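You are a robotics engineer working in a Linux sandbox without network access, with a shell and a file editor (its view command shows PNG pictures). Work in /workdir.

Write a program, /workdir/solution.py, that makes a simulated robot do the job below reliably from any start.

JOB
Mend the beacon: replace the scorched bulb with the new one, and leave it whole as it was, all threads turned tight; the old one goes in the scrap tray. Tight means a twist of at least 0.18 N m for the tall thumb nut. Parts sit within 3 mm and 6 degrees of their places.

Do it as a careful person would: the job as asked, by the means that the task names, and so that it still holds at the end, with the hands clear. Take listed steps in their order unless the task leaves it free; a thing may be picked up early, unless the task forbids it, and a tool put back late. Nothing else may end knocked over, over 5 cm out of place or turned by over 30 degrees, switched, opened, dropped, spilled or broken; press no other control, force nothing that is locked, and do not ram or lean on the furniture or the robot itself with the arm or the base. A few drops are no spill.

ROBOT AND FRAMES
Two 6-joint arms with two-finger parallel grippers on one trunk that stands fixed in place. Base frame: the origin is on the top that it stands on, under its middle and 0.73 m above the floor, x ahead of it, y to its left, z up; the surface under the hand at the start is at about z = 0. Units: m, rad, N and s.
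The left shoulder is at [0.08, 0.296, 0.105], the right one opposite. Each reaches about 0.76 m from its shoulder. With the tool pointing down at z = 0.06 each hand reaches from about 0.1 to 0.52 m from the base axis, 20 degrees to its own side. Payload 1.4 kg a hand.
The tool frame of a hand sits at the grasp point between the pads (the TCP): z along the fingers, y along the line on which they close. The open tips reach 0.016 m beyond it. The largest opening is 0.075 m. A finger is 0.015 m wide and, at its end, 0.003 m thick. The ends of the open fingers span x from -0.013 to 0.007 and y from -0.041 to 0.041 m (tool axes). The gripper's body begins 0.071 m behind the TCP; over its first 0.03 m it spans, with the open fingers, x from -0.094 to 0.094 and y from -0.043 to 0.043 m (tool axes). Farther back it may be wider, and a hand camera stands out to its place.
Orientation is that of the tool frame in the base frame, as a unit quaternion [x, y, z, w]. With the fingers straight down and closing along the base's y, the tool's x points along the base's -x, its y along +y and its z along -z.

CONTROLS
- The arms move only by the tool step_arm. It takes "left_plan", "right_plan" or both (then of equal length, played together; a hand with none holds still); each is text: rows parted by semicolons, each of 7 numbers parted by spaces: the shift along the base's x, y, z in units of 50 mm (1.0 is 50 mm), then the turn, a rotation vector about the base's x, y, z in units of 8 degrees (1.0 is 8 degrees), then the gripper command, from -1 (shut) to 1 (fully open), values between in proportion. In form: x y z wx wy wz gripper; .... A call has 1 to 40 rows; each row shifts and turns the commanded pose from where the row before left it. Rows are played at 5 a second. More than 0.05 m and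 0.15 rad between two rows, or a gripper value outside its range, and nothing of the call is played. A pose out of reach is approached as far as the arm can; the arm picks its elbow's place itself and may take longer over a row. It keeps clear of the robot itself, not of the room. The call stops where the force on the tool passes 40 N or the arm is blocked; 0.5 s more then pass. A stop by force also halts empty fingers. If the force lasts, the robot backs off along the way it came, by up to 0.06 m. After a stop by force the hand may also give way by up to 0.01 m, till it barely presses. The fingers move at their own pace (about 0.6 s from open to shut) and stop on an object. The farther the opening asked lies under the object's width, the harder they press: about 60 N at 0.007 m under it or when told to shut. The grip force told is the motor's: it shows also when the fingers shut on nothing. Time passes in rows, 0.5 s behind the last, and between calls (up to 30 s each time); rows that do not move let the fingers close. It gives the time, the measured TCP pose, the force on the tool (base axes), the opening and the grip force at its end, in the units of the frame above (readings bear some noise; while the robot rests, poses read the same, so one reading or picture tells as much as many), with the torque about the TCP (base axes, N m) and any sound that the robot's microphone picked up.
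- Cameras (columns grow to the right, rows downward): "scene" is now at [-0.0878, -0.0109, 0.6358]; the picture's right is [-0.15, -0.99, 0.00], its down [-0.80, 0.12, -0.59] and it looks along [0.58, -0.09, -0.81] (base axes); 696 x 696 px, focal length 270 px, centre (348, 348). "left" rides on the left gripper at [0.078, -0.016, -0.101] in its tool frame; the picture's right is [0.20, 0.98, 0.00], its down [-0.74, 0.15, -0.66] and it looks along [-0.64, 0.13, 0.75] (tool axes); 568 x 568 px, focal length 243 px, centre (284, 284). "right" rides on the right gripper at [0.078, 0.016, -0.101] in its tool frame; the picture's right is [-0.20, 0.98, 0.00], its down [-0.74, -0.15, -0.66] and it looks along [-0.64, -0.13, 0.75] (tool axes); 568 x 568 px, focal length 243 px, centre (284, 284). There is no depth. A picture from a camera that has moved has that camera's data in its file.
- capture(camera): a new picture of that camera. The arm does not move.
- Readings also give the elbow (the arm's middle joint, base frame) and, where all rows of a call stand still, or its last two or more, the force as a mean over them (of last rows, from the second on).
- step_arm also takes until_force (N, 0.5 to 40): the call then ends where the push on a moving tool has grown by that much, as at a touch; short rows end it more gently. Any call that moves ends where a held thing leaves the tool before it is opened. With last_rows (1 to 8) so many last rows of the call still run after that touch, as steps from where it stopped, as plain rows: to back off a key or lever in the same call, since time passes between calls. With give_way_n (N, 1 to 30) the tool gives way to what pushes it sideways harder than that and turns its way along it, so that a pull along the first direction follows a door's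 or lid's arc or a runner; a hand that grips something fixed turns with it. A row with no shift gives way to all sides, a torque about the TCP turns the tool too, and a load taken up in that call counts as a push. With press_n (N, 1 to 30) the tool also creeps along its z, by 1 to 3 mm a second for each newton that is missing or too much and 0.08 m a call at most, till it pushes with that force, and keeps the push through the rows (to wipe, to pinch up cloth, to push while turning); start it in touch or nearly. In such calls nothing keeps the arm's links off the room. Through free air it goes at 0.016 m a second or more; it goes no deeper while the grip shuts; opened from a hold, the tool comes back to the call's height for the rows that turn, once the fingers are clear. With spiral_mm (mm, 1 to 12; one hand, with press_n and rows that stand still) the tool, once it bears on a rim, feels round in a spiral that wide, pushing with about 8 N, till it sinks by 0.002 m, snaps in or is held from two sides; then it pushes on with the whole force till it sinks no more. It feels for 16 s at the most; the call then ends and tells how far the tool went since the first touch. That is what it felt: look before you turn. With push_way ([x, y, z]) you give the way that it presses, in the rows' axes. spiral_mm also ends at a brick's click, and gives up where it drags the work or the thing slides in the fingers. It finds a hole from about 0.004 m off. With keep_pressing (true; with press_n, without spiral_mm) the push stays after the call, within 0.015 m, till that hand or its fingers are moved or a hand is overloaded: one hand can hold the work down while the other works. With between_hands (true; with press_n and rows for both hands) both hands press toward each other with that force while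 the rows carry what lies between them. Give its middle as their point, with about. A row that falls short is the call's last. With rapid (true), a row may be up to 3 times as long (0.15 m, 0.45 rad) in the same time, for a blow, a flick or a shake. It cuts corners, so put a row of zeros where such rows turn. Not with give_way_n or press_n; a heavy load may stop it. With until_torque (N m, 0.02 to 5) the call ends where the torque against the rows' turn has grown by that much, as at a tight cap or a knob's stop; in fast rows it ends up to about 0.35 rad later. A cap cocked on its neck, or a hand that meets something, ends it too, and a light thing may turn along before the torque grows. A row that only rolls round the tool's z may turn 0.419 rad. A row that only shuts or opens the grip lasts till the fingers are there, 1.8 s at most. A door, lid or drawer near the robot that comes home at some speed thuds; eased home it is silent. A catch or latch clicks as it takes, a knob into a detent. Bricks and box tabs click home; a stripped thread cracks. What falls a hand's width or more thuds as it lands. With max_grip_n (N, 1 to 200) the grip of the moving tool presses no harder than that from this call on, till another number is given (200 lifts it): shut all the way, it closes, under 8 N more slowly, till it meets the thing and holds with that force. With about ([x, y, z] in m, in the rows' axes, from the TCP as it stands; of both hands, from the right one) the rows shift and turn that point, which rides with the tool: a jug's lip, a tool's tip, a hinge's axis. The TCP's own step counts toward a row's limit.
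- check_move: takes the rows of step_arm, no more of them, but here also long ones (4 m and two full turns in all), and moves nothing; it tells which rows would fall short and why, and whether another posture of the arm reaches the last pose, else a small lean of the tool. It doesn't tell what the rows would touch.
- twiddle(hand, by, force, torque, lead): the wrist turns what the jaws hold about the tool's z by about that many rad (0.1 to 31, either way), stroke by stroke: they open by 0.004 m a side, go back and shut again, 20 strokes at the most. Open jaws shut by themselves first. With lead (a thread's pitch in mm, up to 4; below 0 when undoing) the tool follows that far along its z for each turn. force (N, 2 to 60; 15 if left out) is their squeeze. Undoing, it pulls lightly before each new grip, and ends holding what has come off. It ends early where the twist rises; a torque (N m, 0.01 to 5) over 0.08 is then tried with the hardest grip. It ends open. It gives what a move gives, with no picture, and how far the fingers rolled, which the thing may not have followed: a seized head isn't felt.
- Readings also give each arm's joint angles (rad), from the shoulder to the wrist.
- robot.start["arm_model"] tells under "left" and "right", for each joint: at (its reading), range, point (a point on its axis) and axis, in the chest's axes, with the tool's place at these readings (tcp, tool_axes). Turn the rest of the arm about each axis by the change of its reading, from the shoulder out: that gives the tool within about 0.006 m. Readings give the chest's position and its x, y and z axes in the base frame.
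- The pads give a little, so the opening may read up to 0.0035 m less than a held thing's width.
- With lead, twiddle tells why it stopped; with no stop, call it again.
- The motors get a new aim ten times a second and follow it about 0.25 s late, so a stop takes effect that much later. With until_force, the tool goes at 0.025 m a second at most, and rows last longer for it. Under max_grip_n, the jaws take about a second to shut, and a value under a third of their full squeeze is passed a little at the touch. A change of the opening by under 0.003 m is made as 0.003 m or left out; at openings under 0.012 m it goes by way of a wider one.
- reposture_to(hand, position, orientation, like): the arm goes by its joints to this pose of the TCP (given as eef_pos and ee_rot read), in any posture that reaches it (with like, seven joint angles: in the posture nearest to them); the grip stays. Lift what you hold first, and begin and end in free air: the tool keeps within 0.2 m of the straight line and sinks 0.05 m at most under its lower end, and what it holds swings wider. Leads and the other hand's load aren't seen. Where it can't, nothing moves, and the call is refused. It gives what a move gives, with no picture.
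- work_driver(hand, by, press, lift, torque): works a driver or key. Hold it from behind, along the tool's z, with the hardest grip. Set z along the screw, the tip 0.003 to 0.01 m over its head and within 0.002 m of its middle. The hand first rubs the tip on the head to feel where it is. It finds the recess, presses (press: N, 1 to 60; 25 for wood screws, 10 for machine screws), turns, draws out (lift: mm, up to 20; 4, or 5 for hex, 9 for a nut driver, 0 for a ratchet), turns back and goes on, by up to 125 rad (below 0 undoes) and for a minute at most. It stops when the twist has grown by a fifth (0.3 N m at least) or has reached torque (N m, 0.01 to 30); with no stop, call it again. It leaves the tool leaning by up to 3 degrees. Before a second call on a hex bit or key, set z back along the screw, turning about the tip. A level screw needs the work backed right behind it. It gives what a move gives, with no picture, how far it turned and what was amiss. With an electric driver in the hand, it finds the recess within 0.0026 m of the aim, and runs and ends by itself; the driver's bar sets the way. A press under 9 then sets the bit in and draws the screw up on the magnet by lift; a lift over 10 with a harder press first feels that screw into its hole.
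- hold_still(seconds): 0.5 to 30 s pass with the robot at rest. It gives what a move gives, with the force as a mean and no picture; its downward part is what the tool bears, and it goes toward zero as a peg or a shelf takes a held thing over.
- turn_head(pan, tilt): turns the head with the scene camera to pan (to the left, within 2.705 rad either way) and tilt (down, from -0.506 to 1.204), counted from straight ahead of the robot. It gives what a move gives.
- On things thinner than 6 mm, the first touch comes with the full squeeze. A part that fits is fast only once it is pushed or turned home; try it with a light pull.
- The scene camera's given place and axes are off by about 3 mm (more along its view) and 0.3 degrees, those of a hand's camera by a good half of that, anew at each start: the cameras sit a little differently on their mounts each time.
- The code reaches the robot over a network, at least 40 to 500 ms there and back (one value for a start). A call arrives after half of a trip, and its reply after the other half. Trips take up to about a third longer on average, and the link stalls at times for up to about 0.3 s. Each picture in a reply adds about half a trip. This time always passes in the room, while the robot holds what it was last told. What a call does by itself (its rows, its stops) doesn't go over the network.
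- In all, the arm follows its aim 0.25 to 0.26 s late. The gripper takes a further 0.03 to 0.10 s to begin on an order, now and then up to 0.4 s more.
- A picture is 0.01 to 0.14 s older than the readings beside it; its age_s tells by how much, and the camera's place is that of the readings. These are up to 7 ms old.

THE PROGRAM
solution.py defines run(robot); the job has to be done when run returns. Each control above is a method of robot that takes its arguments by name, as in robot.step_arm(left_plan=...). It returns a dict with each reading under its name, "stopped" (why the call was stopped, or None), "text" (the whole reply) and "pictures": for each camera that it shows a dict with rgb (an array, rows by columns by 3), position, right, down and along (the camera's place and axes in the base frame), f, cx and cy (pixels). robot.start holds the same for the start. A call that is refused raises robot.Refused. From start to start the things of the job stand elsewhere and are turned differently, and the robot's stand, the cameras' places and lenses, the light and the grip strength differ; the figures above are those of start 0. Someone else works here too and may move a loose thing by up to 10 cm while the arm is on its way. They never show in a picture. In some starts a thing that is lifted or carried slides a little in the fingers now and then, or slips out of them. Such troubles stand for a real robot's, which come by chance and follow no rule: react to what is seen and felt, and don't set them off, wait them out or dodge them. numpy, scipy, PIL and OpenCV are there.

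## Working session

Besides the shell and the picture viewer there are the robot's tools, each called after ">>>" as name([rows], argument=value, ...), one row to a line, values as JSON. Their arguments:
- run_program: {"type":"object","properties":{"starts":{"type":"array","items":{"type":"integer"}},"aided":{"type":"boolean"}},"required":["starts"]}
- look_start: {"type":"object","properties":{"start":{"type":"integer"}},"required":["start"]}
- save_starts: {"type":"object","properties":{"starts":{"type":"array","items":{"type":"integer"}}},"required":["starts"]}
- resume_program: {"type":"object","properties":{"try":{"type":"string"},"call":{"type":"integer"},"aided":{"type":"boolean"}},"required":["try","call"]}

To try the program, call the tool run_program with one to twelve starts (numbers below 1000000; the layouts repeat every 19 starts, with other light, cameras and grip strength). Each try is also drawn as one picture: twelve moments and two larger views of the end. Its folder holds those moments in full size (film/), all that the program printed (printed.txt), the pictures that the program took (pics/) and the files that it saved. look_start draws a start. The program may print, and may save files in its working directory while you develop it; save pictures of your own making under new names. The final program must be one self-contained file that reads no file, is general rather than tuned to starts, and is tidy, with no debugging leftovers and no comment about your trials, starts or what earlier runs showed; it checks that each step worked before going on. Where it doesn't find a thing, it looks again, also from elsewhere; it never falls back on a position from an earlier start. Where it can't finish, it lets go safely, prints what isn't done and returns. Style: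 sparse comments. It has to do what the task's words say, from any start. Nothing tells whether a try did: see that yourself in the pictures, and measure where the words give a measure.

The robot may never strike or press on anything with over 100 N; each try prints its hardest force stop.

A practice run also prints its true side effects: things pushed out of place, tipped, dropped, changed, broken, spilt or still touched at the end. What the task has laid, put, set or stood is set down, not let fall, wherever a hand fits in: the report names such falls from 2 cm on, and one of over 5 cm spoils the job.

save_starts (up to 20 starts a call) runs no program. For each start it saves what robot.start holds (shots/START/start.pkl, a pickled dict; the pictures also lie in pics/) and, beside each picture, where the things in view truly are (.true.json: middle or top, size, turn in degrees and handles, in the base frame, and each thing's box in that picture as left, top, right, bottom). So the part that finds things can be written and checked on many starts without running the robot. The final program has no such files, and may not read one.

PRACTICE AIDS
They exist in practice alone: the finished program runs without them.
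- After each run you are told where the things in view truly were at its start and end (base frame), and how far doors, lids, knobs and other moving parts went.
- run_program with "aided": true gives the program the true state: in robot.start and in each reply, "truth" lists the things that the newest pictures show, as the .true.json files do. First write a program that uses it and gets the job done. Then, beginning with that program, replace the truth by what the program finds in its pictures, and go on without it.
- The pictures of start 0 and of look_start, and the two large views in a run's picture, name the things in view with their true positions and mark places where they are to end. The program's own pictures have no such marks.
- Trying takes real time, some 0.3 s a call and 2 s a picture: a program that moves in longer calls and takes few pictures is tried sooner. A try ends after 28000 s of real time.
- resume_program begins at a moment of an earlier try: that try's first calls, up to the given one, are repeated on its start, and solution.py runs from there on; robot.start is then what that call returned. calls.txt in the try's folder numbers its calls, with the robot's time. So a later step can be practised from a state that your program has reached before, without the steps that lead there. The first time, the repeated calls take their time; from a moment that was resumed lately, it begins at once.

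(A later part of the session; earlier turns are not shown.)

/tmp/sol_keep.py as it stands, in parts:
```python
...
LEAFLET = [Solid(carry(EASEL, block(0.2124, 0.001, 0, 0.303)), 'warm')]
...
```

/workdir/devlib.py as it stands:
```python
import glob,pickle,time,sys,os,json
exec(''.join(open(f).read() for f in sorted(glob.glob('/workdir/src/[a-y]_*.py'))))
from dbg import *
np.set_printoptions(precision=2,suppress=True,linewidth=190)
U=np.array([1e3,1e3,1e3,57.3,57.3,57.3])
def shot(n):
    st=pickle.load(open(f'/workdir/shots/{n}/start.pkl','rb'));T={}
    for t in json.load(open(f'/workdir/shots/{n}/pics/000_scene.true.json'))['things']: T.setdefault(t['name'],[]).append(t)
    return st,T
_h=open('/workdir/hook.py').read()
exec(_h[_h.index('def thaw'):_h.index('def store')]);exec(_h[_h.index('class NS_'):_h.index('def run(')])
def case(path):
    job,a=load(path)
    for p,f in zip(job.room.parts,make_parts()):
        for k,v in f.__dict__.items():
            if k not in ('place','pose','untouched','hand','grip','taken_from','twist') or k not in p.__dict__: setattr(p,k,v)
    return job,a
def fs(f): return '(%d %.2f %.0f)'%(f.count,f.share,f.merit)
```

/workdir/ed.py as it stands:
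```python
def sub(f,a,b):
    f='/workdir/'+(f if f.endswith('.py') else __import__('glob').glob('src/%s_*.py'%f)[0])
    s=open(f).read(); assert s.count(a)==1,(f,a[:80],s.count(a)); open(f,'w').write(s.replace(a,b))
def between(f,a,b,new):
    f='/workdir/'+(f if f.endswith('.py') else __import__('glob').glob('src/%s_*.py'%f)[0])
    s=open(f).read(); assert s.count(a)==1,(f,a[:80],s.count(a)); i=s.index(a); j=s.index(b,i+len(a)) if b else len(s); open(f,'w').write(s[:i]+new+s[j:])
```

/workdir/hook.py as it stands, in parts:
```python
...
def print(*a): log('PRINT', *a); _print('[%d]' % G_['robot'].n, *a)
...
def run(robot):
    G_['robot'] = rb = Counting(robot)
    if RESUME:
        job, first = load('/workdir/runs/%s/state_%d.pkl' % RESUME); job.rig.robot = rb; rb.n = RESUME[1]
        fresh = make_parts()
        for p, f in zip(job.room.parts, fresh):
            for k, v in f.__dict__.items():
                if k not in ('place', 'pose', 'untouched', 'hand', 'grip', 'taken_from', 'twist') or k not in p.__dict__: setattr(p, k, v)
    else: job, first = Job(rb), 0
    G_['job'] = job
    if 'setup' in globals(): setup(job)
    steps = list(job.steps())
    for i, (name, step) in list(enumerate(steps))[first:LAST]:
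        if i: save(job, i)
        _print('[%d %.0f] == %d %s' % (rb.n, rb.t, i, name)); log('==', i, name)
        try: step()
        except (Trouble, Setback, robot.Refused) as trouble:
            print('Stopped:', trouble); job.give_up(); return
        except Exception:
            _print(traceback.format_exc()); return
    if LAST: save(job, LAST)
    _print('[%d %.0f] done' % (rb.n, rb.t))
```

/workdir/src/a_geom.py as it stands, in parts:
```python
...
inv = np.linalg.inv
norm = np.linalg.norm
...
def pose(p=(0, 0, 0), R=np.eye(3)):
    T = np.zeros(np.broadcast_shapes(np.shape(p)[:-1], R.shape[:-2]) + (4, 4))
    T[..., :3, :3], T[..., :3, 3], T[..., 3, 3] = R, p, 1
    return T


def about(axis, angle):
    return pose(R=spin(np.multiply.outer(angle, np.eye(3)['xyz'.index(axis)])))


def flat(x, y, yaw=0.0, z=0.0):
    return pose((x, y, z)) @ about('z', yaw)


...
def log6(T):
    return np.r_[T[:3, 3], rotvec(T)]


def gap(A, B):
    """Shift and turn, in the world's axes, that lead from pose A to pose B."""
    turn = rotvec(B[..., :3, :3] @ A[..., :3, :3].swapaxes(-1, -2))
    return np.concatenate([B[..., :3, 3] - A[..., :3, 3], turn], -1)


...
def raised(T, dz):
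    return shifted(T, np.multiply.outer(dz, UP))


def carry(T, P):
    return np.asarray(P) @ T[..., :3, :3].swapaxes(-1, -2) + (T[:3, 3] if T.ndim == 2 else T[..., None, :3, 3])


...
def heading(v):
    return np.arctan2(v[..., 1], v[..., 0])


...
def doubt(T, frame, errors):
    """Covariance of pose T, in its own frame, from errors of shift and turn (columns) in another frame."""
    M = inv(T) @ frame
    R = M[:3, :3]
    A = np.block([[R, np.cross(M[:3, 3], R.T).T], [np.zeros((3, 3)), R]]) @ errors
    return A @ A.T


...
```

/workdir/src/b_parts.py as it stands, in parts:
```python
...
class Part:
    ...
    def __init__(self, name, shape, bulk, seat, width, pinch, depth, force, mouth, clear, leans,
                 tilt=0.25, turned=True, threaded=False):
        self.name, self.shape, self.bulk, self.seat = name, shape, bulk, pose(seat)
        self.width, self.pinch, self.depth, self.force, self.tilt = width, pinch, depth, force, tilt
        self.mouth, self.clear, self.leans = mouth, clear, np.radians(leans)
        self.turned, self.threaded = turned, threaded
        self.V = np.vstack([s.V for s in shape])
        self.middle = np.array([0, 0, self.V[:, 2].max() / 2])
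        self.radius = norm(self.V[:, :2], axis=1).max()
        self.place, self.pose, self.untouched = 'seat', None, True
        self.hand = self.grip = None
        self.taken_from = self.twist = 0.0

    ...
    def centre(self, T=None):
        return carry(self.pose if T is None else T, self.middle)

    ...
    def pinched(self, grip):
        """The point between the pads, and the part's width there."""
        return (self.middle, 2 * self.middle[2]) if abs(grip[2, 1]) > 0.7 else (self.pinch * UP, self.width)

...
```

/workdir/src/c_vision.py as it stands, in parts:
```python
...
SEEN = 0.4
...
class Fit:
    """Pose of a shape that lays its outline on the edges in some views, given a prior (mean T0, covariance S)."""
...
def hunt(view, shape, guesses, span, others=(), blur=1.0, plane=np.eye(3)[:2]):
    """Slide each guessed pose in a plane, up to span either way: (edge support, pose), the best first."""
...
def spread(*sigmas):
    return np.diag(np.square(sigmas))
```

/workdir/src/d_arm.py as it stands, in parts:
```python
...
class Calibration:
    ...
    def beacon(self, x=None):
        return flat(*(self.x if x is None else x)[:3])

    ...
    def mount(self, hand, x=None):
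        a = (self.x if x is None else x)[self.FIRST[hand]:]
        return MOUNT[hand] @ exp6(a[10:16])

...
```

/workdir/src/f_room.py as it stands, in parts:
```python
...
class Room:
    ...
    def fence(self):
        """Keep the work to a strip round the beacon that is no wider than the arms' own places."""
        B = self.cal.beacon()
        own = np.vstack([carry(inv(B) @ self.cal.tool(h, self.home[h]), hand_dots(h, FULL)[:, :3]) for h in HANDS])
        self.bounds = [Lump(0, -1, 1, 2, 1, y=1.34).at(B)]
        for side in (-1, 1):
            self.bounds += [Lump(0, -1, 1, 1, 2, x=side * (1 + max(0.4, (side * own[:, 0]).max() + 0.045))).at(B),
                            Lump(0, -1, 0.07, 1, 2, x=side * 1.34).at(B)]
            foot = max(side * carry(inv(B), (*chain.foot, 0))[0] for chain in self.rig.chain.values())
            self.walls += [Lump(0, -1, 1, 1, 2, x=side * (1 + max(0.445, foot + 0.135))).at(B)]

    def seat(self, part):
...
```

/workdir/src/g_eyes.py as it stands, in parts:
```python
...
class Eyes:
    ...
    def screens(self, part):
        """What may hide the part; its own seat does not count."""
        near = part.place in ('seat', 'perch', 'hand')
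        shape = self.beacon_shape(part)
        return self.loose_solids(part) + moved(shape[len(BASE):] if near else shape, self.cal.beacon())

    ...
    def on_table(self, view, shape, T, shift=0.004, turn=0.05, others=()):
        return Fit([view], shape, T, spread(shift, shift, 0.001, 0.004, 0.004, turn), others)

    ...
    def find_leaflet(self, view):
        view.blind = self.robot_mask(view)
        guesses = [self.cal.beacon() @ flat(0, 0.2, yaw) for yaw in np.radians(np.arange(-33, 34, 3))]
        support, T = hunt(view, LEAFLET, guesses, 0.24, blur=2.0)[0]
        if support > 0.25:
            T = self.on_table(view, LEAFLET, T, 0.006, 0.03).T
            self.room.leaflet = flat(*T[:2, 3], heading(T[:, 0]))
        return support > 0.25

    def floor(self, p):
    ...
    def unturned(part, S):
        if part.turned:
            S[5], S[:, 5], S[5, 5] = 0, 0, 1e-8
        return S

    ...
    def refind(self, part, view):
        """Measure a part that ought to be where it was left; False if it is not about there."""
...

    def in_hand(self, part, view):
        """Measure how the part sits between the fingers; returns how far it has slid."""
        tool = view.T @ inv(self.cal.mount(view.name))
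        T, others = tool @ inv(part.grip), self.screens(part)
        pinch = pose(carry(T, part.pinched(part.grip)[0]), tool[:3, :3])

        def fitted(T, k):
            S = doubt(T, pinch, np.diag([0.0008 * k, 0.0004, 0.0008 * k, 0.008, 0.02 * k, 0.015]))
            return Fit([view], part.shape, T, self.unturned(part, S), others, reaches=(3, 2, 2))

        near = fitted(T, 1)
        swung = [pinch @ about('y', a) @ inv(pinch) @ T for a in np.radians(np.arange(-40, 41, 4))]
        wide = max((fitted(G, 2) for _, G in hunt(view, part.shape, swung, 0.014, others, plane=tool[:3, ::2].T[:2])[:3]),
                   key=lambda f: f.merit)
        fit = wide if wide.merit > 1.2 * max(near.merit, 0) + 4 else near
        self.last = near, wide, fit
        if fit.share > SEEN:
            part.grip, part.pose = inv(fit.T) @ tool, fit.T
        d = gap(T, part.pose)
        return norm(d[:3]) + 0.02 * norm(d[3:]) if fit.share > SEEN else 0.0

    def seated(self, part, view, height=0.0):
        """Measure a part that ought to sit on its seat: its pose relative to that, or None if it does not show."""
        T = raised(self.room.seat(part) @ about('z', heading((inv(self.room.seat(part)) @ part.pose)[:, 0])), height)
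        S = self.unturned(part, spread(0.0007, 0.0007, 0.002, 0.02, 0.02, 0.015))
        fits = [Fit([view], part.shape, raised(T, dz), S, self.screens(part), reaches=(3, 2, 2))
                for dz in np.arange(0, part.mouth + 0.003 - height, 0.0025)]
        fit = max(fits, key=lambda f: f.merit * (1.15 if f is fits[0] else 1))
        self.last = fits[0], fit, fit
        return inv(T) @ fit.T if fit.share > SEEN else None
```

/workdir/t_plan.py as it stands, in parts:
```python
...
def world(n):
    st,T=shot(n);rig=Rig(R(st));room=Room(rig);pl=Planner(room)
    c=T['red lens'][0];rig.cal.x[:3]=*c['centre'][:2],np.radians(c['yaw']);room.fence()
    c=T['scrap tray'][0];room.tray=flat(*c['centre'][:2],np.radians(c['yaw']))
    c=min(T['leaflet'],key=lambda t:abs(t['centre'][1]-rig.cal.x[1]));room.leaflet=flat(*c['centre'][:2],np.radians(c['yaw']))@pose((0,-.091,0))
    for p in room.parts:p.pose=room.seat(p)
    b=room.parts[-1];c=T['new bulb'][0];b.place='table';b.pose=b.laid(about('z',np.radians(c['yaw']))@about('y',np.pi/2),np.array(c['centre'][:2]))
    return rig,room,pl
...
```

View /workdir/v/m.png

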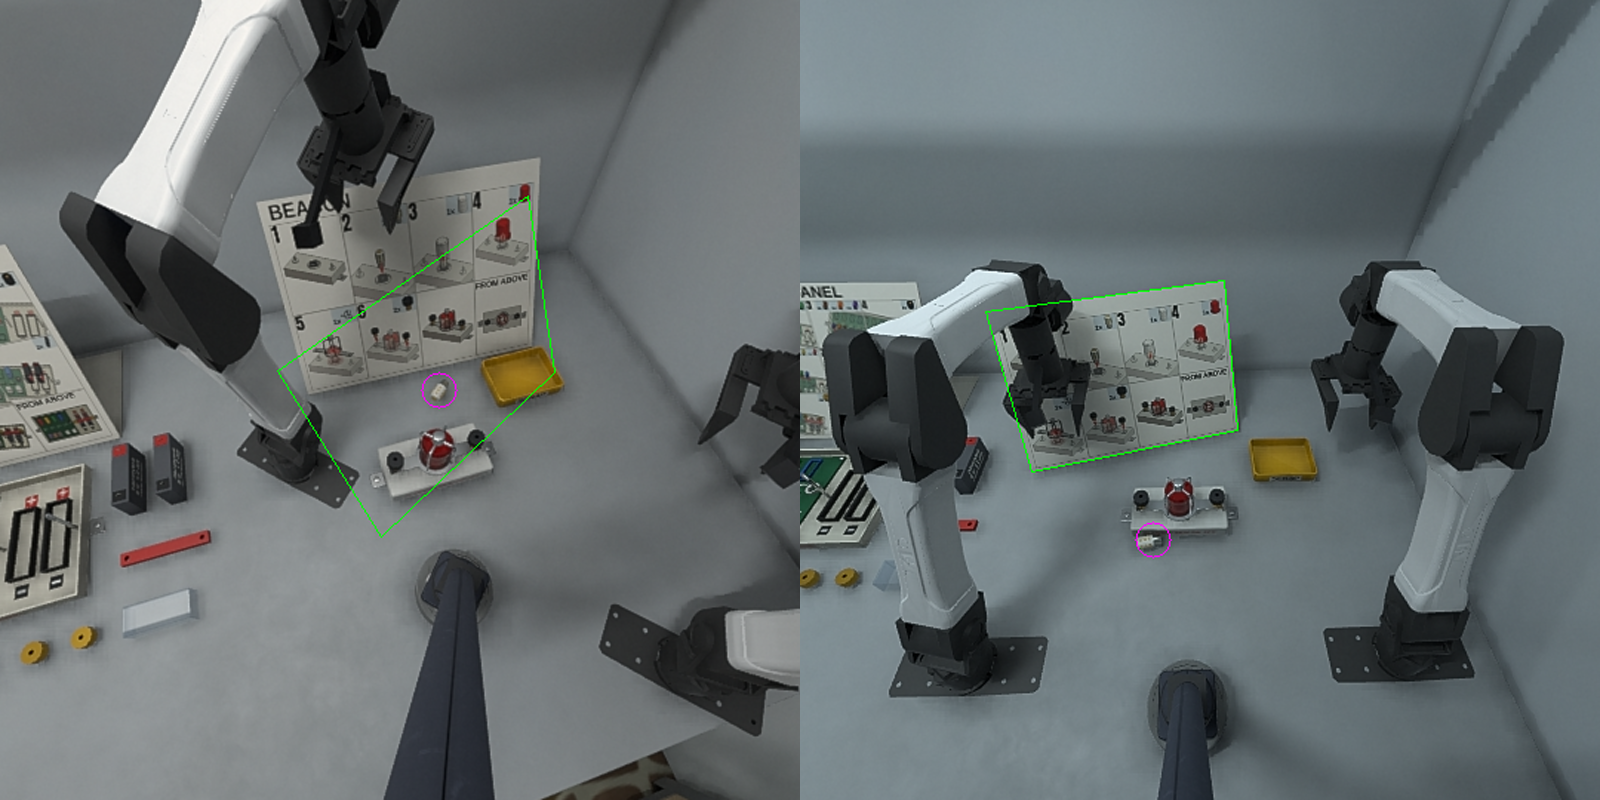

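```bash
cd /workdir; python - <<'E'
from t_plan import *
for n in range(19):
    rig,room,pl=world(n);B=inv(rig.cal.beacon());L=B@room.leaflet;T=B@room.tray;b=B@room.parts[-1].pose
    print(n,np.round(rig.cal.x[:2],2),round(np.degrees(rig.cal.x[2])),'leaf',L[:2,3],round(np.degrees(heading(L[:,0]))),'tray',T[:2,3],round(np.degrees(heading(T[:,0]))),'bulb',room.parts[-1].centre(b)[:2])
E
grep -v 'beacon .* True' runs/021_start2/trace.txt | awk '/== 8/,/== 12/' | cut -c1-210 | head -120
```

```text
0 [0.24 0.01] -90 leaf [-0.06  0.15] -2 tray [0.14 0.05] -67 bulb [-0.13 -0.08]
1 [0.29 0.01] -90 leaf [-0.02  0.11] -1 tray [ 0.16 -0.02] -102 bulb [-0.04 -0.08]
2 [0.24 0.01] -90 leaf [0.02 0.19] 1 tray [0.2  0.11] 0 bulb [ 0.13 -0.08]
3 [0.16 0.11] -45 leaf [0.04 0.18] -2 tray [0.2  0.11] 0 bulb [0.05 0.13]
4 [0.16 0.11] -45 leaf [-0.    0.18] 0 tray [0.2  0.11] 0 bulb [-0.01 -0.1 ]
5 [0.34 0.01] -90 leaf [-0.03  0.2 ] -1 tray [0.2  0.11] 0 bulb [ 0.   -0.17]
6 [0.29 0.01] -90 leaf [-0.08  0.15] 13 tray [0.2  0.11] 0 bulb [-0.05 -0.05]
7 [ 0.24 -0.04] -90 leaf [-0.09  0.13] 5 tray [0.2  0.11] 0 bulb [-0.02 -0.13]
8 [0.24 0.01] -90 leaf [0.  0.2] 0 tray [0.2  0.11] 0 bulb [-0.2   0.09]
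9 [0.24 0.01] -90 leaf [-0.14  0.08] -5 tray [0.2  0.11] 0 bulb [-0.18 -0.11]
10 [0.24 0.01] -90 leaf [0.06 0.19] 2 tray [0.2  0.11] 0 bulb [ 0.08 -0.1 ]
11 [0.34 0.01] -90 leaf [-0.02  0.18] 2 tray [0.2  0.11] 0 bulb [-0.03 -0.25]
12 [0.24 0.01] -90 leaf [0.02 0.19] -2 tray [0.2  0.11] 0 bulb [ 0.06 -0.12]
13 [0.24 0.01] -90 leaf [-0.01  0.19] -1 tray [0.2  0.11] 0 bulb [-0.18  0.05]
14 [0.24 0.01] -90 leaf [0.03 0.18] -1 tray [0.2  0.11] 0 bulb [-0.2   0.04]
15 [ 0.29 -0.09] -90 leaf [-0.01  0.19] 0 tray [0.2  0.11] 0 bulb [-0.19 -0.2 ]
16 [0.24 0.01] -90 leaf [-0.03  0.19] 1 tray [0.2  0.11] 0 bulb [0.03 0.13]
17 [ 0.34 -0.04] -90 leaf [0.01 0.19] -1 tray [0.2  0.11] 0 bulb [-0.01  0.09]
18 [0.24 0.01] -90 leaf [-0.11  0.1 ] 1 tray [0.2  0.11] 0 bulb [-0.06 -0.07]
[172 540] == 8 fit the new bulb
[172 540] travel right (0.119,0.016,0.083 h105 t14)
[174 548]    jaws [0.034] 0.0336 0.0
[175 548]    refind new bulb (14 0.17 -4) (55 0.64 28) WIDE off [ 0.1 -0.   0.4 -0.6  0.6 -0. ] 1.0 err [ 1.8 -1.1  1.3] tilt 1/0
[175 548] PRINT bring the new bulb to the seat: the new bulb has moved
[175 548]    relax twist 0.0
[177 555]    jaws [0.0436] 0.0435 0.1
[178 558]    anchor right [ 1.6  0.3 -2.3  0.   0.  -0.2]
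[179 559] travel right (0.121,0.010,0.083 h55 t15)
[181 564]    jaws [0.034] 0.0336 0.2
[182 564]    refind new bulb (47 0.56 23) (48 0.57 24)  off [ 0.4 -1.1  0.1 -0.3 -0.1  0. ] 1.0 err [ 1.2 -0.2  1.4] tilt 1/0
[184 570]    creep () [-0.4 -0.8 -0.6 -0.1  0.   0.1] [-1.0, -1.3, -2.7]
[185 575]    creep () [-0.4  0.3 -0.6 -0.  -0.1  0.1] [-0.4, -1.0, 0.5]
[186 576]    jaws [0.0, 28.0] 0.0183 23.5
[187 578] travel right (0.244,0.006,0.090 h129 t14)
[189 582]    in_hand new bulb (50 0.71 28) (32 0.41 13)  off [ 0.1  0.2  0.1  0.6 -0.8  0. ] 0.0006 err [ 1.7 -1.4  0.1] tilt 1/1
[193 596]    settle [-1.3 -1.2 -1.6 -0.4  0.2  0.1]
[194 596]    in_hand new bulb (42 0.59 25) (33 0.45 13)  off [-0.1 -0.1  0.1  0.1 -0.3  0. ] 0.0003 err [ 1.5 -1.3  0.5] tilt 1/1
[197 609]    settle [ 0.2  0.1 -0.6 -0.2  0.   0.1]
[198 609]    in_hand new bulb (46 0.65 25) (29 0.39 12)  off [-0.1  0.1 -0.2  0.1 -0.   0. ] 0.0003 err [ 2.2 -0.7  0.3] tilt 0/0
[201 622]    settle [ 0.1 -0.1  0.4 -0.  -0.1  0.1]
[202 622]    in_hand new bulb (45 0.63 27) (37 0.50 18)  off [-0.1 -0.  -0.2  0.2 -0.2  0. ] 0.0003 err [ 1.8 -0.4 -0.4] tilt 0/0
[203 627]    creep (2, 0.002) [-0.6  0.9 -2.6  0.  -0.1  0.2] [0.8, 1.9, -0.2]
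[204 630]    creep (4, 0.002) [-0.3  0.5  1.   0.3 -0.  -0. ] [-0.7, -0.6, 2.3]
[205 630]    in_hand new bulb (51 0.69 31) (31 0.40 12)  off [ 0.9  0.5 -0.1  0.8 -1.1 -0. ] 0.0016 err [ 2.1 -1.1  0.1] tilt 1/1
[208 636]    ! heard: snap
[209 639]    relax twist 0.01
[211 642]    jaws [0.034] 0.0345 0.0
[213 643]    seated new bulb (57 0.61 35) (57 0.61 35)  off [-0.3 -0.1  0.2  0.5 -0.3  0. ] [-0.3 -0.1  0.2  0.5 -0.3  0. ] err [ 2.4 -2.4  0.2] tilt 0/0
[213 643] == 9 fit the diffuser
[213 643] travel right (0.238,-0.181,0.081 h34 t14)
[215 650]    jaws [0.0474] 0.0474 0.1
[216 650]    refind diffuser (56 0.61 21) (56 0.61 22)  off [ 0.1 -0.9 -0.1 -0.   0.   0. ] 1.0 err [ 0.7 -3.3 -0.2] tilt 0/0
[218 655]    creep () [-0.5 -1.2 -0.2  0.1 -0.   0.3] [-2.9, -4.0, -4.3]
[219 659]    creep () [ 0.   0.2  0.2 -0.1  0.2  0.4] [0.3, 1.0, 0.7]
[220 661]    jaws [0.0, 12.0] 0.0321 13.7
[221 663] travel right (0.242,0.008,0.116 h-31 t14)
[223 666]    in_hand diffuser (48 0.59 20) (55 0.63 24)  off [-0.1 -0.2  0.9 -0.   0.2  0. ] 0.001 err [ 2.9 -2.3  0.2] tilt 1/1
[226 676]    settle [-0.4  0.1  1.1  0.2  0.2  0. ]
[227 679]    creep () [-0.9  0.8  0.8  0.3  0.  -0.1] [-2.4, -5.4, -2.0]
[230 690]    settle [-0.5  1.1  0.4  0.1 -0.1  0.1]
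[231 690]    in_hand diffuser (57 0.70 35) (50 0.52 19)  off [ 0.2  0.2 -0.2  0.1 -0.1  0. ] 0.0003 err [ 2.3 -3.  -0.8] tilt 0/0
[234 703]    settle [-0.1  0.4  1.3 -0.1  0.1  0.1]
[235 703]    in_hand diffuser (57 0.70 36) (37 0.42 15)  off [ 0.1  0.  -0.   0.  -0.1  0. ] 0.0001 err [ 2.6 -2.6  0.1] tilt 0/0
[238 716]    settle [ 0.   0.3  1.6  0.2 -0.2  0.1]
[239 716]    in_hand diffuser (54 0.67 33) (57 0.66 27)  off [ 0.1  0.1 -0.   0.1 -0.1 -0. ] 0.0002 err [ 3.2 -2.7 -0.1] tilt 0/1
[240 721]    creep (2, 0.002) [-0.4 -0.8 -0.8 -0.3  0.2  0.1] [-0.9, -3.7, 0.9]
[241 723]    creep (4, 0.002) [-0.5 -0.9 -1.  -0.3  0.2  0.1] [-0.1, -1.3, 3.3]
[242 723]    in_hand diffuser (65 0.80 30) (31 0.43 14)  off [ 0.1 -0.   0.1  0.1 -0.   0. ] 0.0002 err [ 2.6 -2.4 -0.8] tilt 0/0
[242 723]    relax twist 0.03
[244 727]    jaws [0.0474] 0.0471 0.0
[246 729]    seated diffuser (56 0.60 22) (56 0.60 22)  off [ 0.1 -0.4 -0.6  0.5  0.4 -0. ] [ 0.1 -0.4 -0.6  0.5  0.4 -0. ] err [ 3.4 -1.6 -0.5] tilt 0/0
[246 729] == 10 fit the lens
[246 729] travel right (0.118,-0.085,0.086 h75 t14)
[248 736]    jaws [0.061] 0.0609 0.1
[249 736]    refind lens (112 0.62 66) (114 0.63 66)  off [-0.4 -1.1  0.6 -0.   0.2 -0. ] 1.0 err [-0.5 -1.4  1.7] tilt 1/0
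[251 742]    creep () [-0.6  0.2  0.2 -0.2 -0.1  0.2] [-0.6, 1.2, 0.6]
[252 747]    creep () [-1.1 -0.7  0.3 -0.1 -0.1  0.3] [0.9, -2.3, 0.4]
[253 749]    jaws [0.0, 15.0] 0.0459 14.5
[254 751] travel right (0.241,0.008,0.127 h-21 t14)
[256 755]    in_hand lens (89 0.47 44) (104 0.55 60) WIDE off [ 0.2 -1.3  1.5 -0.7 -0.1  0. ] 0.0037 err [ 2.8 -3.4  0.5] tilt 3/0
[256 755] travel right (0.241,0.008,0.127 h-21 t11)
[258 758]    in_hand lens (108 0.57 60) (109 0.58 60)  off [-0.  -0.1  0.  -0.3 -0.1  0. ] 0.0002 err [ 3.5 -3.4  0.4] tilt 0/3
[261 768]    settle [ 0.3  0.5  0.2  0.1 -0.1  0.1]
[262 771]    creep () [ 0.1  0.9  1.  -0.   0.1 -0.1] [-3.1, -5.3, -2.7]
[265 783]    settle [-0.2  0.3  2.1  0.1 -0.1  0.1]
[266 783]    in_hand lens (82 0.42 40) (99 0.54 52) WIDE off [-0.3 -1.1  1.2  1.  -0.2 -0. ] 0.0035 err [ 5.5 -4.  -0.9] tilt 7/3
[269 796]    settle [ 0.9  0.8  1.1  0.3 -0.  -0.3]
[270 796]    in_hand lens (107 0.57 59) (107 0.57 57)  off [ 0.   0.  -0.1  0.2  0.2 -0. ] 0.0002 err [ 6.  -4.8 -0.5] tilt 0/3
[272 805]    settle [-0.2 -0.1  0.   0.1 -0.2 -0.2]
[273 805]    in_hand lens (105 0.56 59) (106 0.57 59)  off [-0.1 -0.   0.1  0.2  0.1 -0. ] 0.0002 err [ 5.4 -4.7 -0.6] tilt 0/3
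[274 810]    creep (2, 0.002) [ 0.  -1.2  1.9  0.1  0.1 -0. ] [1.3, 6.1, 4.7]
[275 813]    creep (4, 0.002) [-0.7 -1.1  1.3 -0.1 -0.  -0. ] [-2.4, -1.1, 2.2]
[276 813]    in_hand lens (90 0.48 48) (98 0.52 56)  off [-0.1 -0.1  0.4  1.  -0.4 -0. ] 0.0008 err [ 5.  -3.5 -0.8] tilt 1/5
[276 813]    relax twist -0.05
[278 817]    jaws [0.061] 0.0609 0.1
[280 819]    seated lens (98 0.55 58) (98 0.55 58)  off [ 0.6  0.2 -0.3  1.2 -0.3  0. ] [ 0.6  0.2 -0.3  1.2 -0.3  0. ] err [ 6.4 -3.4 -1.8] tilt 0/5
[280 819] == 11 fit the guard
[280 819] travel left (0.216,0.200,0.124 h20 t14)
[280 819] travel right home
[283 828]    jaws [0.032] 0.0324 0.1
[284 828]    refind guard (169 0.75 98) (151 0.67 95)  off [-0.4 -0.3  0.2 -0.1 -0.2 -0. ] 1.0 err [ 4.1 -0.7  1.1] tilt 0/0
[286 837]    creep () [-0.4  0.1 -1.2 -0.1 -0.   0. ] [0.1, 0.7, -1.0]
[287 841]    creep () [-0.1  0.5  1.3 -0.1 -0.3  0. ] [0.1, -0.5, 3.0]
[288 843]    jaws [0.0, 30.0] 0.0165 26.3
[289 845] travel left (0.244,0.010,0.173 h-121 t15)
[291 850]    in_hand guard (171 0.73 99) (172 0.73 98)  off [-0.1  1.1  0.7  0.5 -0.2  0.4] 0.0015 err [ 3.2 -2.6  1.9] tilt 1/1
[294 859]    settle [ 0.4  0.2  1.4 -0.  -0.1 -0.2]
[295 863]    creep () [-0.3 -4.5  0.8 -0.9  0.1 -0.2] [2.2, -4.2, 1.7]
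[298 874]    settle [ 0.2  2.4 -1.   0.3 -0.   0.1]
[299 874]    in_hand guard (143 0.79 90) (134 0.75 84)  off [ 0.1 -0.2 -0.6 -0.1 -0.3  0.3] 0.0008 err [ 3.2 -2.1  1. ] tilt 0/0
[302 887]    settle [-0.7  0.5 -0.4  0.   0.1 -0.1]
[303 887]    in_hand guard (140 0.78 91) (145 0.78 94)  off [ 0.9 -0.6 -0.  -0.4 -0.8 -0.1] 0.0014 err [ 3.  -2.1  1. ] tilt 1/1
[306 900]    settle [-0.2  0.5  0.8  0.  -0.1 -0.2]
[307 900]    in_hand guard (143 0.79 94) (142 0.78 94)  off [ 0.4 -0.1 -0.  -0.1 -0.3  0.2] 0.0005 err [ 2.5 -2.1  1.1] tilt 0/0
[308 905]    creep (2, 0.002) [ 1.3  5.   0.3  0.9 -0.5  0.2] [3.1, -3.9, 5.3]
[309 908]    creep (4, 0.002) [ 0.3  4.6  7.6  0.5 -0.7  0.2] [-1.6, 5.5, 5.2]
[310 908]    in_hand guard (72 0.40 16) (101 0.68 62) WIDE off [ 0.5 -1.4 -0.5 -1.3 -1.  -0.9] 0.0153 err [ 2.1 -2.3 -6.3] tilt 9/7
[310 908]    relax twist -0.03
[312 913]    jaws [0.032] 0.0324 0.0
[314 915]    seated guard (90 0.54 48) (90 0.54 48)  off [ 0.8 -1.1 -0.4 -0.2 -0.7  0.3] [ 0.8 -1.1 -0.4 -0.2 -0.7  0.3] err [ 4.2 -5.  -7.6] tilt 0/6
[314 915] == 12 fit and tighten a thumb nut
```

```bash
cd /workdir; python - <<'E'
from ed import *
between('g','    def in_hand(self, part, view):','',
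'''    def in_hand(self, part, view):
        """Measure how the part sits between the fingers; returns whether it has slid since it was taken."""
        tool = view.T @ inv(self.cal.mount(view.name))
        T, others = tool @ inv(part.taken), self.screens(part)
        pinch = pose(carry(T, part.pinched(part.taken)[0]), tool[:3, :3])

        def fitted(T, shift, pitch):
            S = doubt(T, pinch, np.diag([shift, 0.0004, shift, 0.006, pitch, 0.015]))
            return Fit([view], part.shape, T, self.unturned(part, S), others, reaches=(3, 2, 2))

        near = fitted(T, 0.0008, 0.006)
        swung = [pinch @ about('y', a) @ inv(pinch) @ T for a in np.radians(np.arange(-40, 41, 4))]
        starts = [T] + [G for _, G in hunt(view, part.shape, swung, 0.014, others, plane=tool[:3, ::2].T)[:3]]
        wide = max((fitted(G, 0.0016, 0.04) for G in starts), key=lambda f: f.merit)
        d = gap(T, wide.T)
        slid = wide.share > SEEN and wide.merit > 1.2 * max(near.merit, 0) + 5 and norm(d[:3]) + 0.02 * norm(d[3:]) > 0.002
        fit = wide if slid else near
        self.last = near, wide, fit
        if fit.share > SEEN:
            part.grip, part.pose = inv(fit.T) @ tool, fit.T
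        if slid:
            part.taken = part.grip
        return slid

    def seated(self, part, view, height=0.0):
        """Measure a part that ought to sit on its seat: its pose relative to that, or None if it does not show."""
        seat = self.room.seat(part)
        T = raised(seat @ about('z', heading((inv(seat) @ part.pose)[:, 0])), height)
        S = self.unturned(part, spread(0.0007, 0.0007, 0.001, 0.008, 0.008, 0.015))
        amiss = [raised(T, dz) for dz in np.arange(0.004, part.mouth + 0.003 - height, 0.0025)]
        if part.radius > 0.015:
            for turn in about('z', np.arange(0, 2 * np.pi, np.pi / 4 if part.turned else np.pi)):
                edge = turn @ pose((part.radius, 0, 0))
                amiss.append(T @ edge @ about('y', part.mouth / 1.8 / part.radius) @ inv(edge))
        others = self.screens(part)
        near, *fits = (Fit([view], part.shape, G, S, others, reaches=(3, 2, 2)) for G in [T] + amiss)
        wide = max(fits, key=lambda f: f.merit)
        fit = wide if wide.merit > 1.1 * max(near.merit, 0) + 4 else near
        self.last = near, wide, fit
        return inv(T) @ fit.T if fit.share > SEEN else None

''')
sub('b',"self.hand = self.grip = None","self.hand = self.grip = self.taken = None")
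sub('g',"""        guesses = [self.cal.beacon() @ flat(0, 0.2, yaw) for yaw in np.radians(np.arange(-33, 34, 3))]
        support, T = hunt(view, LEAFLET, guesses, 0.24, blur=2.0)[0]
        if support > 0.25:
            T = self.on_table(view, LEAFLET, T, 0.006, 0.03).T
            self.room.leaflet = flat(*T[:2, 3], heading(T[:, 0]))
        return support > 0.25
""","""        B = self.cal.beacon()
        guesses = [B @ flat(0, 0.19, yaw) for yaw in np.radians(np.arange(-33, 34, 3))]
        found = hunt(view, LEAFLET, guesses, 0.24, blur=2.0, plane=B[:3, :2].T * [[1], [0.6]])[:5]
        fit = max((self.on_table(view, LEAFLET, T, 0.006, 0.03) for _, T in found), key=lambda f: f.merit)
        self.last = fit
        if fit.count > 100:
            self.room.leaflet = flat(*fit.T[:2, 3], heading(fit.T[:, 0]))
        return fit.count > 100
""")
E
sed -i "s/'grip', 'taken_from'/'grip', 'taken', 'taken_from'/" hook.py; sed -i "s/'grip','taken_from'/'grip','taken','taken_from'/" devlib.py
cat > t_seat.py <<'E'
from devlib import *
for f in sorted(sum((glob.glob(a) for a in sys.argv[1:]),[])):
    job,a=case(f);e=job.eyes;p=a[0]
    if 'in_hand' in f:
        if p.taken is None:p.taken=p.grip
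        g=p.grip;r=e.in_hand(*a);r=(r,log6(g@inv(p.grip))*U)
    elif 'seated' in f:
        r=e.seated(*a);r=r if r is None else log6(r)*U
    else: r=e.refind(*a)
    print(f[5:].replace('cases/',''),p.name,*[fs(x) for x in e.last[:2]],'WIDE' if e.last[2] is not e.last[0] else '',r)
E
python t_seat.py 'runs/02[12]*/cases/*seated.pkl' 'runs/021*/cases/*in_hand.pkl' | cut -c1-170 | head -70
```

```text
021_start2/0028_in_hand.pkl new bulb (39 0.59 20) (50 0.78 29)  (np.False_, array([-0.16, -0.01, -1.07, -0.01,  0.49, -0.  ]))
021_start2/0066_in_hand.pkl thumb nut (59 0.88 37) (60 0.87 41)  (np.False_, array([-0.01, -0.14,  0.15, -0.14,  0.01, -0.  ]))
021_start2/0096_in_hand.pkl thumb nut (9 0.13 -6) (62 0.87 40) WIDE (np.True_, array([-1.05,  0.32,  0.69, -0.83, -2.08,  0.  ]))
021_start2/0113_in_hand.pkl guard (180 0.68 98) (180 0.68 100)  (np.False_, array([ 0.07,  0.07,  1.25, -0.  ,  0.05,  0.12]))
021_start2/0131_in_hand.pkl lens (134 0.86 94) (133 0.86 94)  (np.False_, array([-0.02, -0.3 ,  0.11, -0.02,  0.3 , -0.  ]))
021_start2/0148_in_hand.pkl diffuser (79 0.46 22) (81 0.47 26)  (np.False_, array([-0.22, -0.67,  0.72,  0.09, -0.09,  0.  ]))
021_start2/0165_in_hand.pkl scorched bulb (46 0.67 26) (59 0.87 40) WIDE (np.True_, array([ 1.09,  1.2 , -0.62,  2.68, -2.31,  0.  ]))
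021_start2/0189_in_hand.pkl new bulb (53 0.72 31) (53 0.74 31)  (np.False_, array([ 0.02,  0.05,  0.09,  0.02, -0.07,  0.  ]))
021_start2/0194_in_hand.pkl new bulb (44 0.63 25) (44 0.61 27)  (np.False_, array([-0.09, -0.05, -0.31, -0.  ,  0.1 ,  0.  ]))
021_start2/0198_in_hand.pkl new bulb (42 0.61 25) (41 0.59 26)  (np.False_, array([-0.19, -0.09, -0.58, -0.08,  0.11, -0.  ]))
021_start2/0202_in_hand.pkl new bulb (45 0.65 27) (45 0.65 27)  (np.False_, array([-0.18, -0.19, -0.51, -0.07,  0.11, -0.  ]))
021_start2/0205_in_hand.pkl new bulb (49 0.69 28) (50 0.67 31)  (np.False_, array([ 1.01,  0.55,  0.  ,  0.05, -0.14, -0.  ]))
021_start2/0213_seated.pkl new bulb (64 0.70 39) (37 0.40 16)  [-0.09 -0.1   0.48  0.08 -0.27 -0.  ]
021_start2/0223_in_hand.pkl diffuser (71 0.48 22) (87 0.51 28)  (np.False_, array([-0.17, -0.27,  1.21, -0.09,  0.1 , -0.  ]))
021_start2/0231_in_hand.pkl diffuser (81 0.54 38) (82 0.55 37)  (np.False_, array([-0.02, -0.04,  0.17, -0.08, -0.04,  0.  ]))
021_start2/0235_in_hand.pkl diffuser (83 0.56 39) (87 0.58 39)  (np.False_, array([-0.07, -0.11,  0.25, -0.09, -0.06,  0.  ]))
021_start2/0239_in_hand.pkl diffuser (81 0.54 36) (81 0.54 37)  (np.False_, array([ 0.05,  0.04, -0.04,  0.  ,  0.02, -0.  ]))
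021_start2/0242_in_hand.pkl diffuser (79 0.53 31) (93 0.60 37)  (np.False_, array([-0.2 , -0.22,  0.41,  0.01,  0.08,  0.  ]))
021_start2/0246_seated.pkl diffuser (85 0.53 29) (63 0.38 15)  [ 0.22 -0.57 -0.07  0.17  0.31 -0.  ]
021_start2/0256_in_hand.pkl lens (139 0.91 97) (135 0.89 98)  (np.False_, array([ 0.59,  0.68,  0.18, -0.43,  0.02,  0.  ]))
021_start2/0258_in_hand.pkl lens (121 0.78 77) (134 0.88 95)  (np.False_, array([-0.41, -0.56,  0.26, -0.04, -0.23, -0.  ]))
021_start2/0266_in_hand.pkl lens (101 0.65 61) (114 0.75 75)  (np.False_, array([-0.42, -0.6 ,  0.33, -0.06, -0.16,  0.  ]))
021_start2/0270_in_hand.pkl lens (93 0.64 49) (109 0.74 70) WIDE (np.True_, array([ 0.45,  1.06, -0.08,  3.87, -1.39, -0.02]))
021_start2/0273_in_hand.pkl lens (90 0.61 47) (112 0.74 72) WIDE (np.True_, array([-0.49, -0.52,  0.64,  3.17, -1.17, -0.01]))
021_start2/0276_in_hand.pkl lens (89 0.60 44) (132 0.86 91) WIDE (np.True_, array([-0.67, -0.78,  1.05,  3.84, -1.56, -0.  ]))
021_start2/0280_seated.pkl lens (98 0.67 60) (147 0.97 103) WIDE [ 0.1  -0.9   2.04  4.28 -2.33  0.07]
021_start2/0291_in_hand.pkl guard (184 0.70 104) (183 0.69 103)  (np.False_, array([-0.23,  0.99,  0.89,  0.31, -0.04,  0.36]))
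021_start2/0299_in_hand.pkl guard (161 0.77 94) (157 0.74 95)  (np.False_, array([-0.07, -0.3 , -0.56, -0.06, -0.08,  0.02]))
021_start2/0303_in_hand.pkl guard (146 0.71 92) (146 0.72 93)  (np.False_, array([ 0.6 , -0.54, -0.15, -0.18, -0.25, -0.15]))
021_start2/0307_in_hand.pkl guard (153 0.75 97) (155 0.75 98)  (np.False_, array([ 0.17, -0.14,  0.13, -0.13, -0.08,  0.03]))
021_start2/0310_in_hand.pkl guard (73 0.36 14) (108 0.67 63) WIDE (np.True_, array([ 8.08, -6.1 , -8.64, -2.68, -3.87, -1.06]))
021_start2/0314_seated.pkl guard (119 0.63 63) (174 0.84 104) WIDE [ 0.06 -1.37  9.09  0.12 -5.93 -0.74]
021_start2/0324_in_hand.pkl thumb nut (49 0.80 31) (50 0.81 33)  (np.False_, array([ 0.3 ,  0.67,  0.45, -0.01,  0.08,  0.  ]))
021_start2/0329_in_hand.pkl thumb nut (44 0.72 27) (44 0.72 27)  (np.False_, array([ 0.14,  0.14,  0.03, -0.02,  0.04, -0.  ]))
021_start2/0331_in_hand.pkl thumb nut (46 0.77 28) (47 0.78 28)  (np.False_, array([ 0.04, -0.01,  0.14, -0.04,  0.03, -0.  ]))
021_start2/0335_in_hand.pkl thumb nut (47 0.77 29) (47 0.77 30)  (np.False_, array([ 0.06,  0.07,  0.04, -0.02,  0.03,  0.  ]))
021_start2/0338_in_hand.pkl thumb nut (45 0.74 27) (45 0.74 27)  (np.False_, array([ 0.14,  0.13, -0.02, -0.01,  0.03, -0.  ]))
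021_start2/0343_seated.pkl thumb nut (55 0.83 35) (53 0.79 34)  [-0.01  0.51  0.41 -0.07  0.05  0.  ]
021_start2/0368_seated.pkl thumb nut (63 0.93 42) (65 0.94 43)  [-0.57 -0.03  1.36  0.02 -0.13 -0.  ]
021_start2/0378_in_hand.pkl thumb nut (56 0.81 36) (57 0.81 39)  (np.False_, array([ 0.77, -0.05,  0.36, -0.06,  0.09, -0.  ]))
021_start2/0383_in_hand.pkl thumb nut (56 0.81 36) (60 0.86 38)  (np.False_, array([ 0.46,  0.03, -0.12, -0.02,  0.02, -0.  ]))
021_start2/0387_in_hand.pkl thumb nut (58 0.83 38) (60 0.86 39)  (np.False_, array([ 0.35,  0.07, -0.03, -0.  ,  0.04, -0.  ]))
021_start2/0391_in_hand.pkl thumb nut (59 0.84 38) (60 0.86 39)  (np.False_, array([ 0.31,  0.05,  0.08, -0.02,  0.01,  0.  ]))
021_start2/0396_in_hand.pkl thumb nut (60 0.86 37) (59 0.86 37)  (np.False_, array([ 0.48, -0.02,  0.65, -0.1 , -0.04,  0.  ]))
021_start2/0399_in_hand.pkl thumb nut (62 0.89 38) (58 0.85 37)  (np.False_, array([ 0.21,  0.09,  0.11, -0.05, -0.08, -0.  ]))
021_start2/0403_in_hand.pkl thumb nut (57 0.84 36) (55 0.81 37)  (np.False_, array([ 0.18,  0.1 ,  0.12, -0.01, -0.05, -0.  ]))
021_start2/0407_in_hand.pkl thumb nut (57 0.84 36) (57 0.84 36)  (np.False_, array([ 0.19,  0.06,  0.22, -0.1 , -0.02, -0.  ]))
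021_start2/0413_in_hand.pkl thumb nut (56 0.82 35) (56 0.82 36)  (np.False_, array([ 0.32,  0.09,  0.24, -0.  , -0.04, -0.  ]))
021_start2/0417_in_hand.pkl thumb nut (56 0.82 36) (56 0.82 36)  (np.False_, array([ 0.17,  0.06,  0.09, -0.  , -0.01, -0.  ]))
021_start2/0421_in_hand.pkl thumb nut (55 0.81 36) (53 0.78 36)  (np.False_, array([ 0.19,  0.09,  0.15,  0.05, -0.05, -0.  ]))
021_start2/0427_in_hand.pkl thumb nut (57 0.83 37) (55 0.79 37)  (np.False_, array([ 0.13,  0.06,  0.4 ,  0.02, -0.01, -0.  ]))
021_start2/0431_in_hand.pkl thumb nut (56 0.79 38) (56 0.80 38)  (np.False_, array([ 0.02,  0.07,  0.25,  0.  ,  0.04, -0.  ]))
021_start2/0435_in_hand.pkl thumb nut (57 0.80 38) (57 0.80 38)  (np.False_, array([ 0.19,  0.04,  0.12,  0.01, -0.01, -0.  ]))
021_start2/0441_in_hand.pkl thumb nut (59 0.83 36) (60 0.85 36)  (np.False_, array([ 0.39, -0.01,  0.32, -0.08, -0.01, -0.  ]))
021_start2/0445_in_hand.pkl thumb nut (59 0.83 37) (59 0.84 38)  (np.False_, array([ 0.27,  0.11,  0.12, -0.02, -0.08, -0.  ]))
021_start2/0449_in_hand.pkl thumb nut (54 0.77 35) (54 0.77 35)  (np.False_, array([ 0.13, -0.  ,  0.18, -0.07, -0.01,  0.  ]))
021_start2/0455_in_hand.pkl thumb nut (57 0.83 35) (55 0.77 37)  (np.False_, array([ 0.64,  0.13,  0.94, -0.03, -0.03,  0.  ]))
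021_start2/0459_in_hand.pkl thumb nut (56 0.81 34) (57 0.83 34)  (np.False_, array([ 0.05,  0.07,  0.26, -0.02, -0.03,  0.  ]))
021_start2/0463_in_hand.pkl thumb nut (54 0.79 35) (55 0.81 35)  (np.False_, array([-0.05,  0.12,  0.26,  0.01,  0.02,  0.  ]))
021_start2/0469_in_hand.pkl thumb nut (56 0.82 35) (59 0.83 36)  (np.False_, array([ 0.03,  0.06,  0.23,  0.04, -0.01,  0.  ]))
021_start2/0473_in_hand.pkl thumb nut (56 0.82 34) (55 0.80 35)  (np.False_, array([ 0.18,  0.01,  0.1 ,  0.02, -0.04,  0.  ]))
021_start2/0477_in_hand.pkl thumb nut (54 0.78 35) (56 0.81 36)  (np.False_, array([ 0.13,  0.  ,  0.12,  0.01, -0.06, -0.  ]))
021_start2/0483_in_hand.pkl thumb nut (57 0.83 36) (56 0.81 36)  (np.False_, array([ 0.04, -0.02,  0.26,  0.03,  0.  , -0.  ]))
021_start2/0487_in_hand.pkl thumb nut (56 0.81 36) (56 0.81 36)  (np.False_, array([ 0.04,  0.03,  0.23,  0.01,  0.02, -0.  ]))
021_start2/0491_in_hand.pkl thumb nut (56 0.81 36) (56 0.81 36)  (np.False_, array([ 0.17,  0.11,  0.11,  0.05, -0.03, -0.  ]))
021_start2/0497_in_hand.pkl thumb nut (52 0.75 32) (53 0.77 33)  (np.False_, array([ 0.29,  0.17,  0.01,  0.1 , -0.03, -0.  ]))
021_start2/0501_in_hand.pkl thumb nut (54 0.78 34) (56 0.82 35)  (np.False_, array([ 0.25,  0.01,  0.02,  0.08, -0.01, -0.  ]))
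021_start2/0505_in_hand.pkl thumb nut (55 0.80 35) (54 0.78 35)  (np.False_, array([ 0.2 ,  0.02,  0.01,  0.02, -0.01, -0.  ]))
021_start2/0511_in_hand.pkl thumb nut (56 0.81 35) (56 0.81 35)  (np.False_, array([ 0.2 , -0.03,  0.03,  0.01, -0.01, -0.  ]))
021_start2/0515_in_hand.pkl thumb nut (56 0.81 36) (56 0.81 36)  (np.False_, array([ 0.21,  0.02,  0.06, -0.03, -0.02, -0.  ]))
```

```bash
cd /workdir; cat > t_null.py <<'E'
from devlib import *
for k,present,absent in ((4,'diffuser','new'),(3,'lens','diffuser'),(2,'guard','lens'),(6,'new','base'),(0,None,'guard')):
    for tag in (present,absent):
        if not tag: continue
        out=[]
        for f in sorted(glob.glob('runs/022_*/tour/*_%s.pkl'%tag))[::2]:
            job,v=case(f);p=job.room.parts[k];p.pose=job.room.seat(p);p.place='seat'
            r=job.eyes.seated(p,v);n,w,b=job.eyes.last;out.append((n.share,n.merit,w.share,w.merit,b is w))
        out=np.array(out,float);print(p.name,tag,'min',out.min(0),'mean',out.mean(0),'max',out.max(0))
E
python t_null.py
```

```text
diffuser diffuser min [ 0.46 10.98  0.35  8.42  0.  ] mean [ 0.54 25.96  0.48 22.57  0.  ] max [ 0.6  43.05  0.64 40.15  0.  ]
diffuser new min [ 0.2  -4.25  0.26  4.64  0.  ] mean [0.24 0.13 0.31 8.58 0.67] max [ 0.3   5.78  0.41 12.58  1.  ]
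lens lens min [ 0.86 77.03  0.59 43.51  0.  ] mean [ 0.94 91.02  0.84 78.    0.  ] max [  1.   102.97   0.98 101.9    0.  ]
lens diffuser min [  0.   -26.15   0.01 -26.33   0.  ] mean [  0.03 -23.83   0.08 -18.79   0.  ] max [  0.1  -20.09   0.21  -2.66   0.  ]
guard guard min [ 0.63 64.91  0.44 29.74  0.  ] mean [ 0.72 90.    0.54 52.58  0.  ] max [  0.85 126.84   0.74  89.91   0.  ]
guard lens min [  0.18  -7.48   0.16 -14.66   0.  ] mean [ 0.25  2.71  0.23 -2.06  0.08] max [ 0.34 17.45  0.26  7.2   1.  ]
new bulb new min [ 0.44 17.25  0.33  7.58  0.  ] mean [ 0.64 26.35  0.51 17.94  0.  ] max [ 0.8  34.55  0.7  33.    0.  ]
new bulb base min [ 0.14 -6.96  0.18 -3.77  0.  ] mean [ 0.22 -1.69  0.25  0.98  0.  ] max [0.34 3.95 0.34 3.94 0.  ]
thumb nut guard min [  0.   -19.97   0.   -15.09   0.  ] mean [ 0.06 -8.86  0.1  -7.49  0.  ] max [ 0.23  0.58  0.26 -1.02  0.  ]
```

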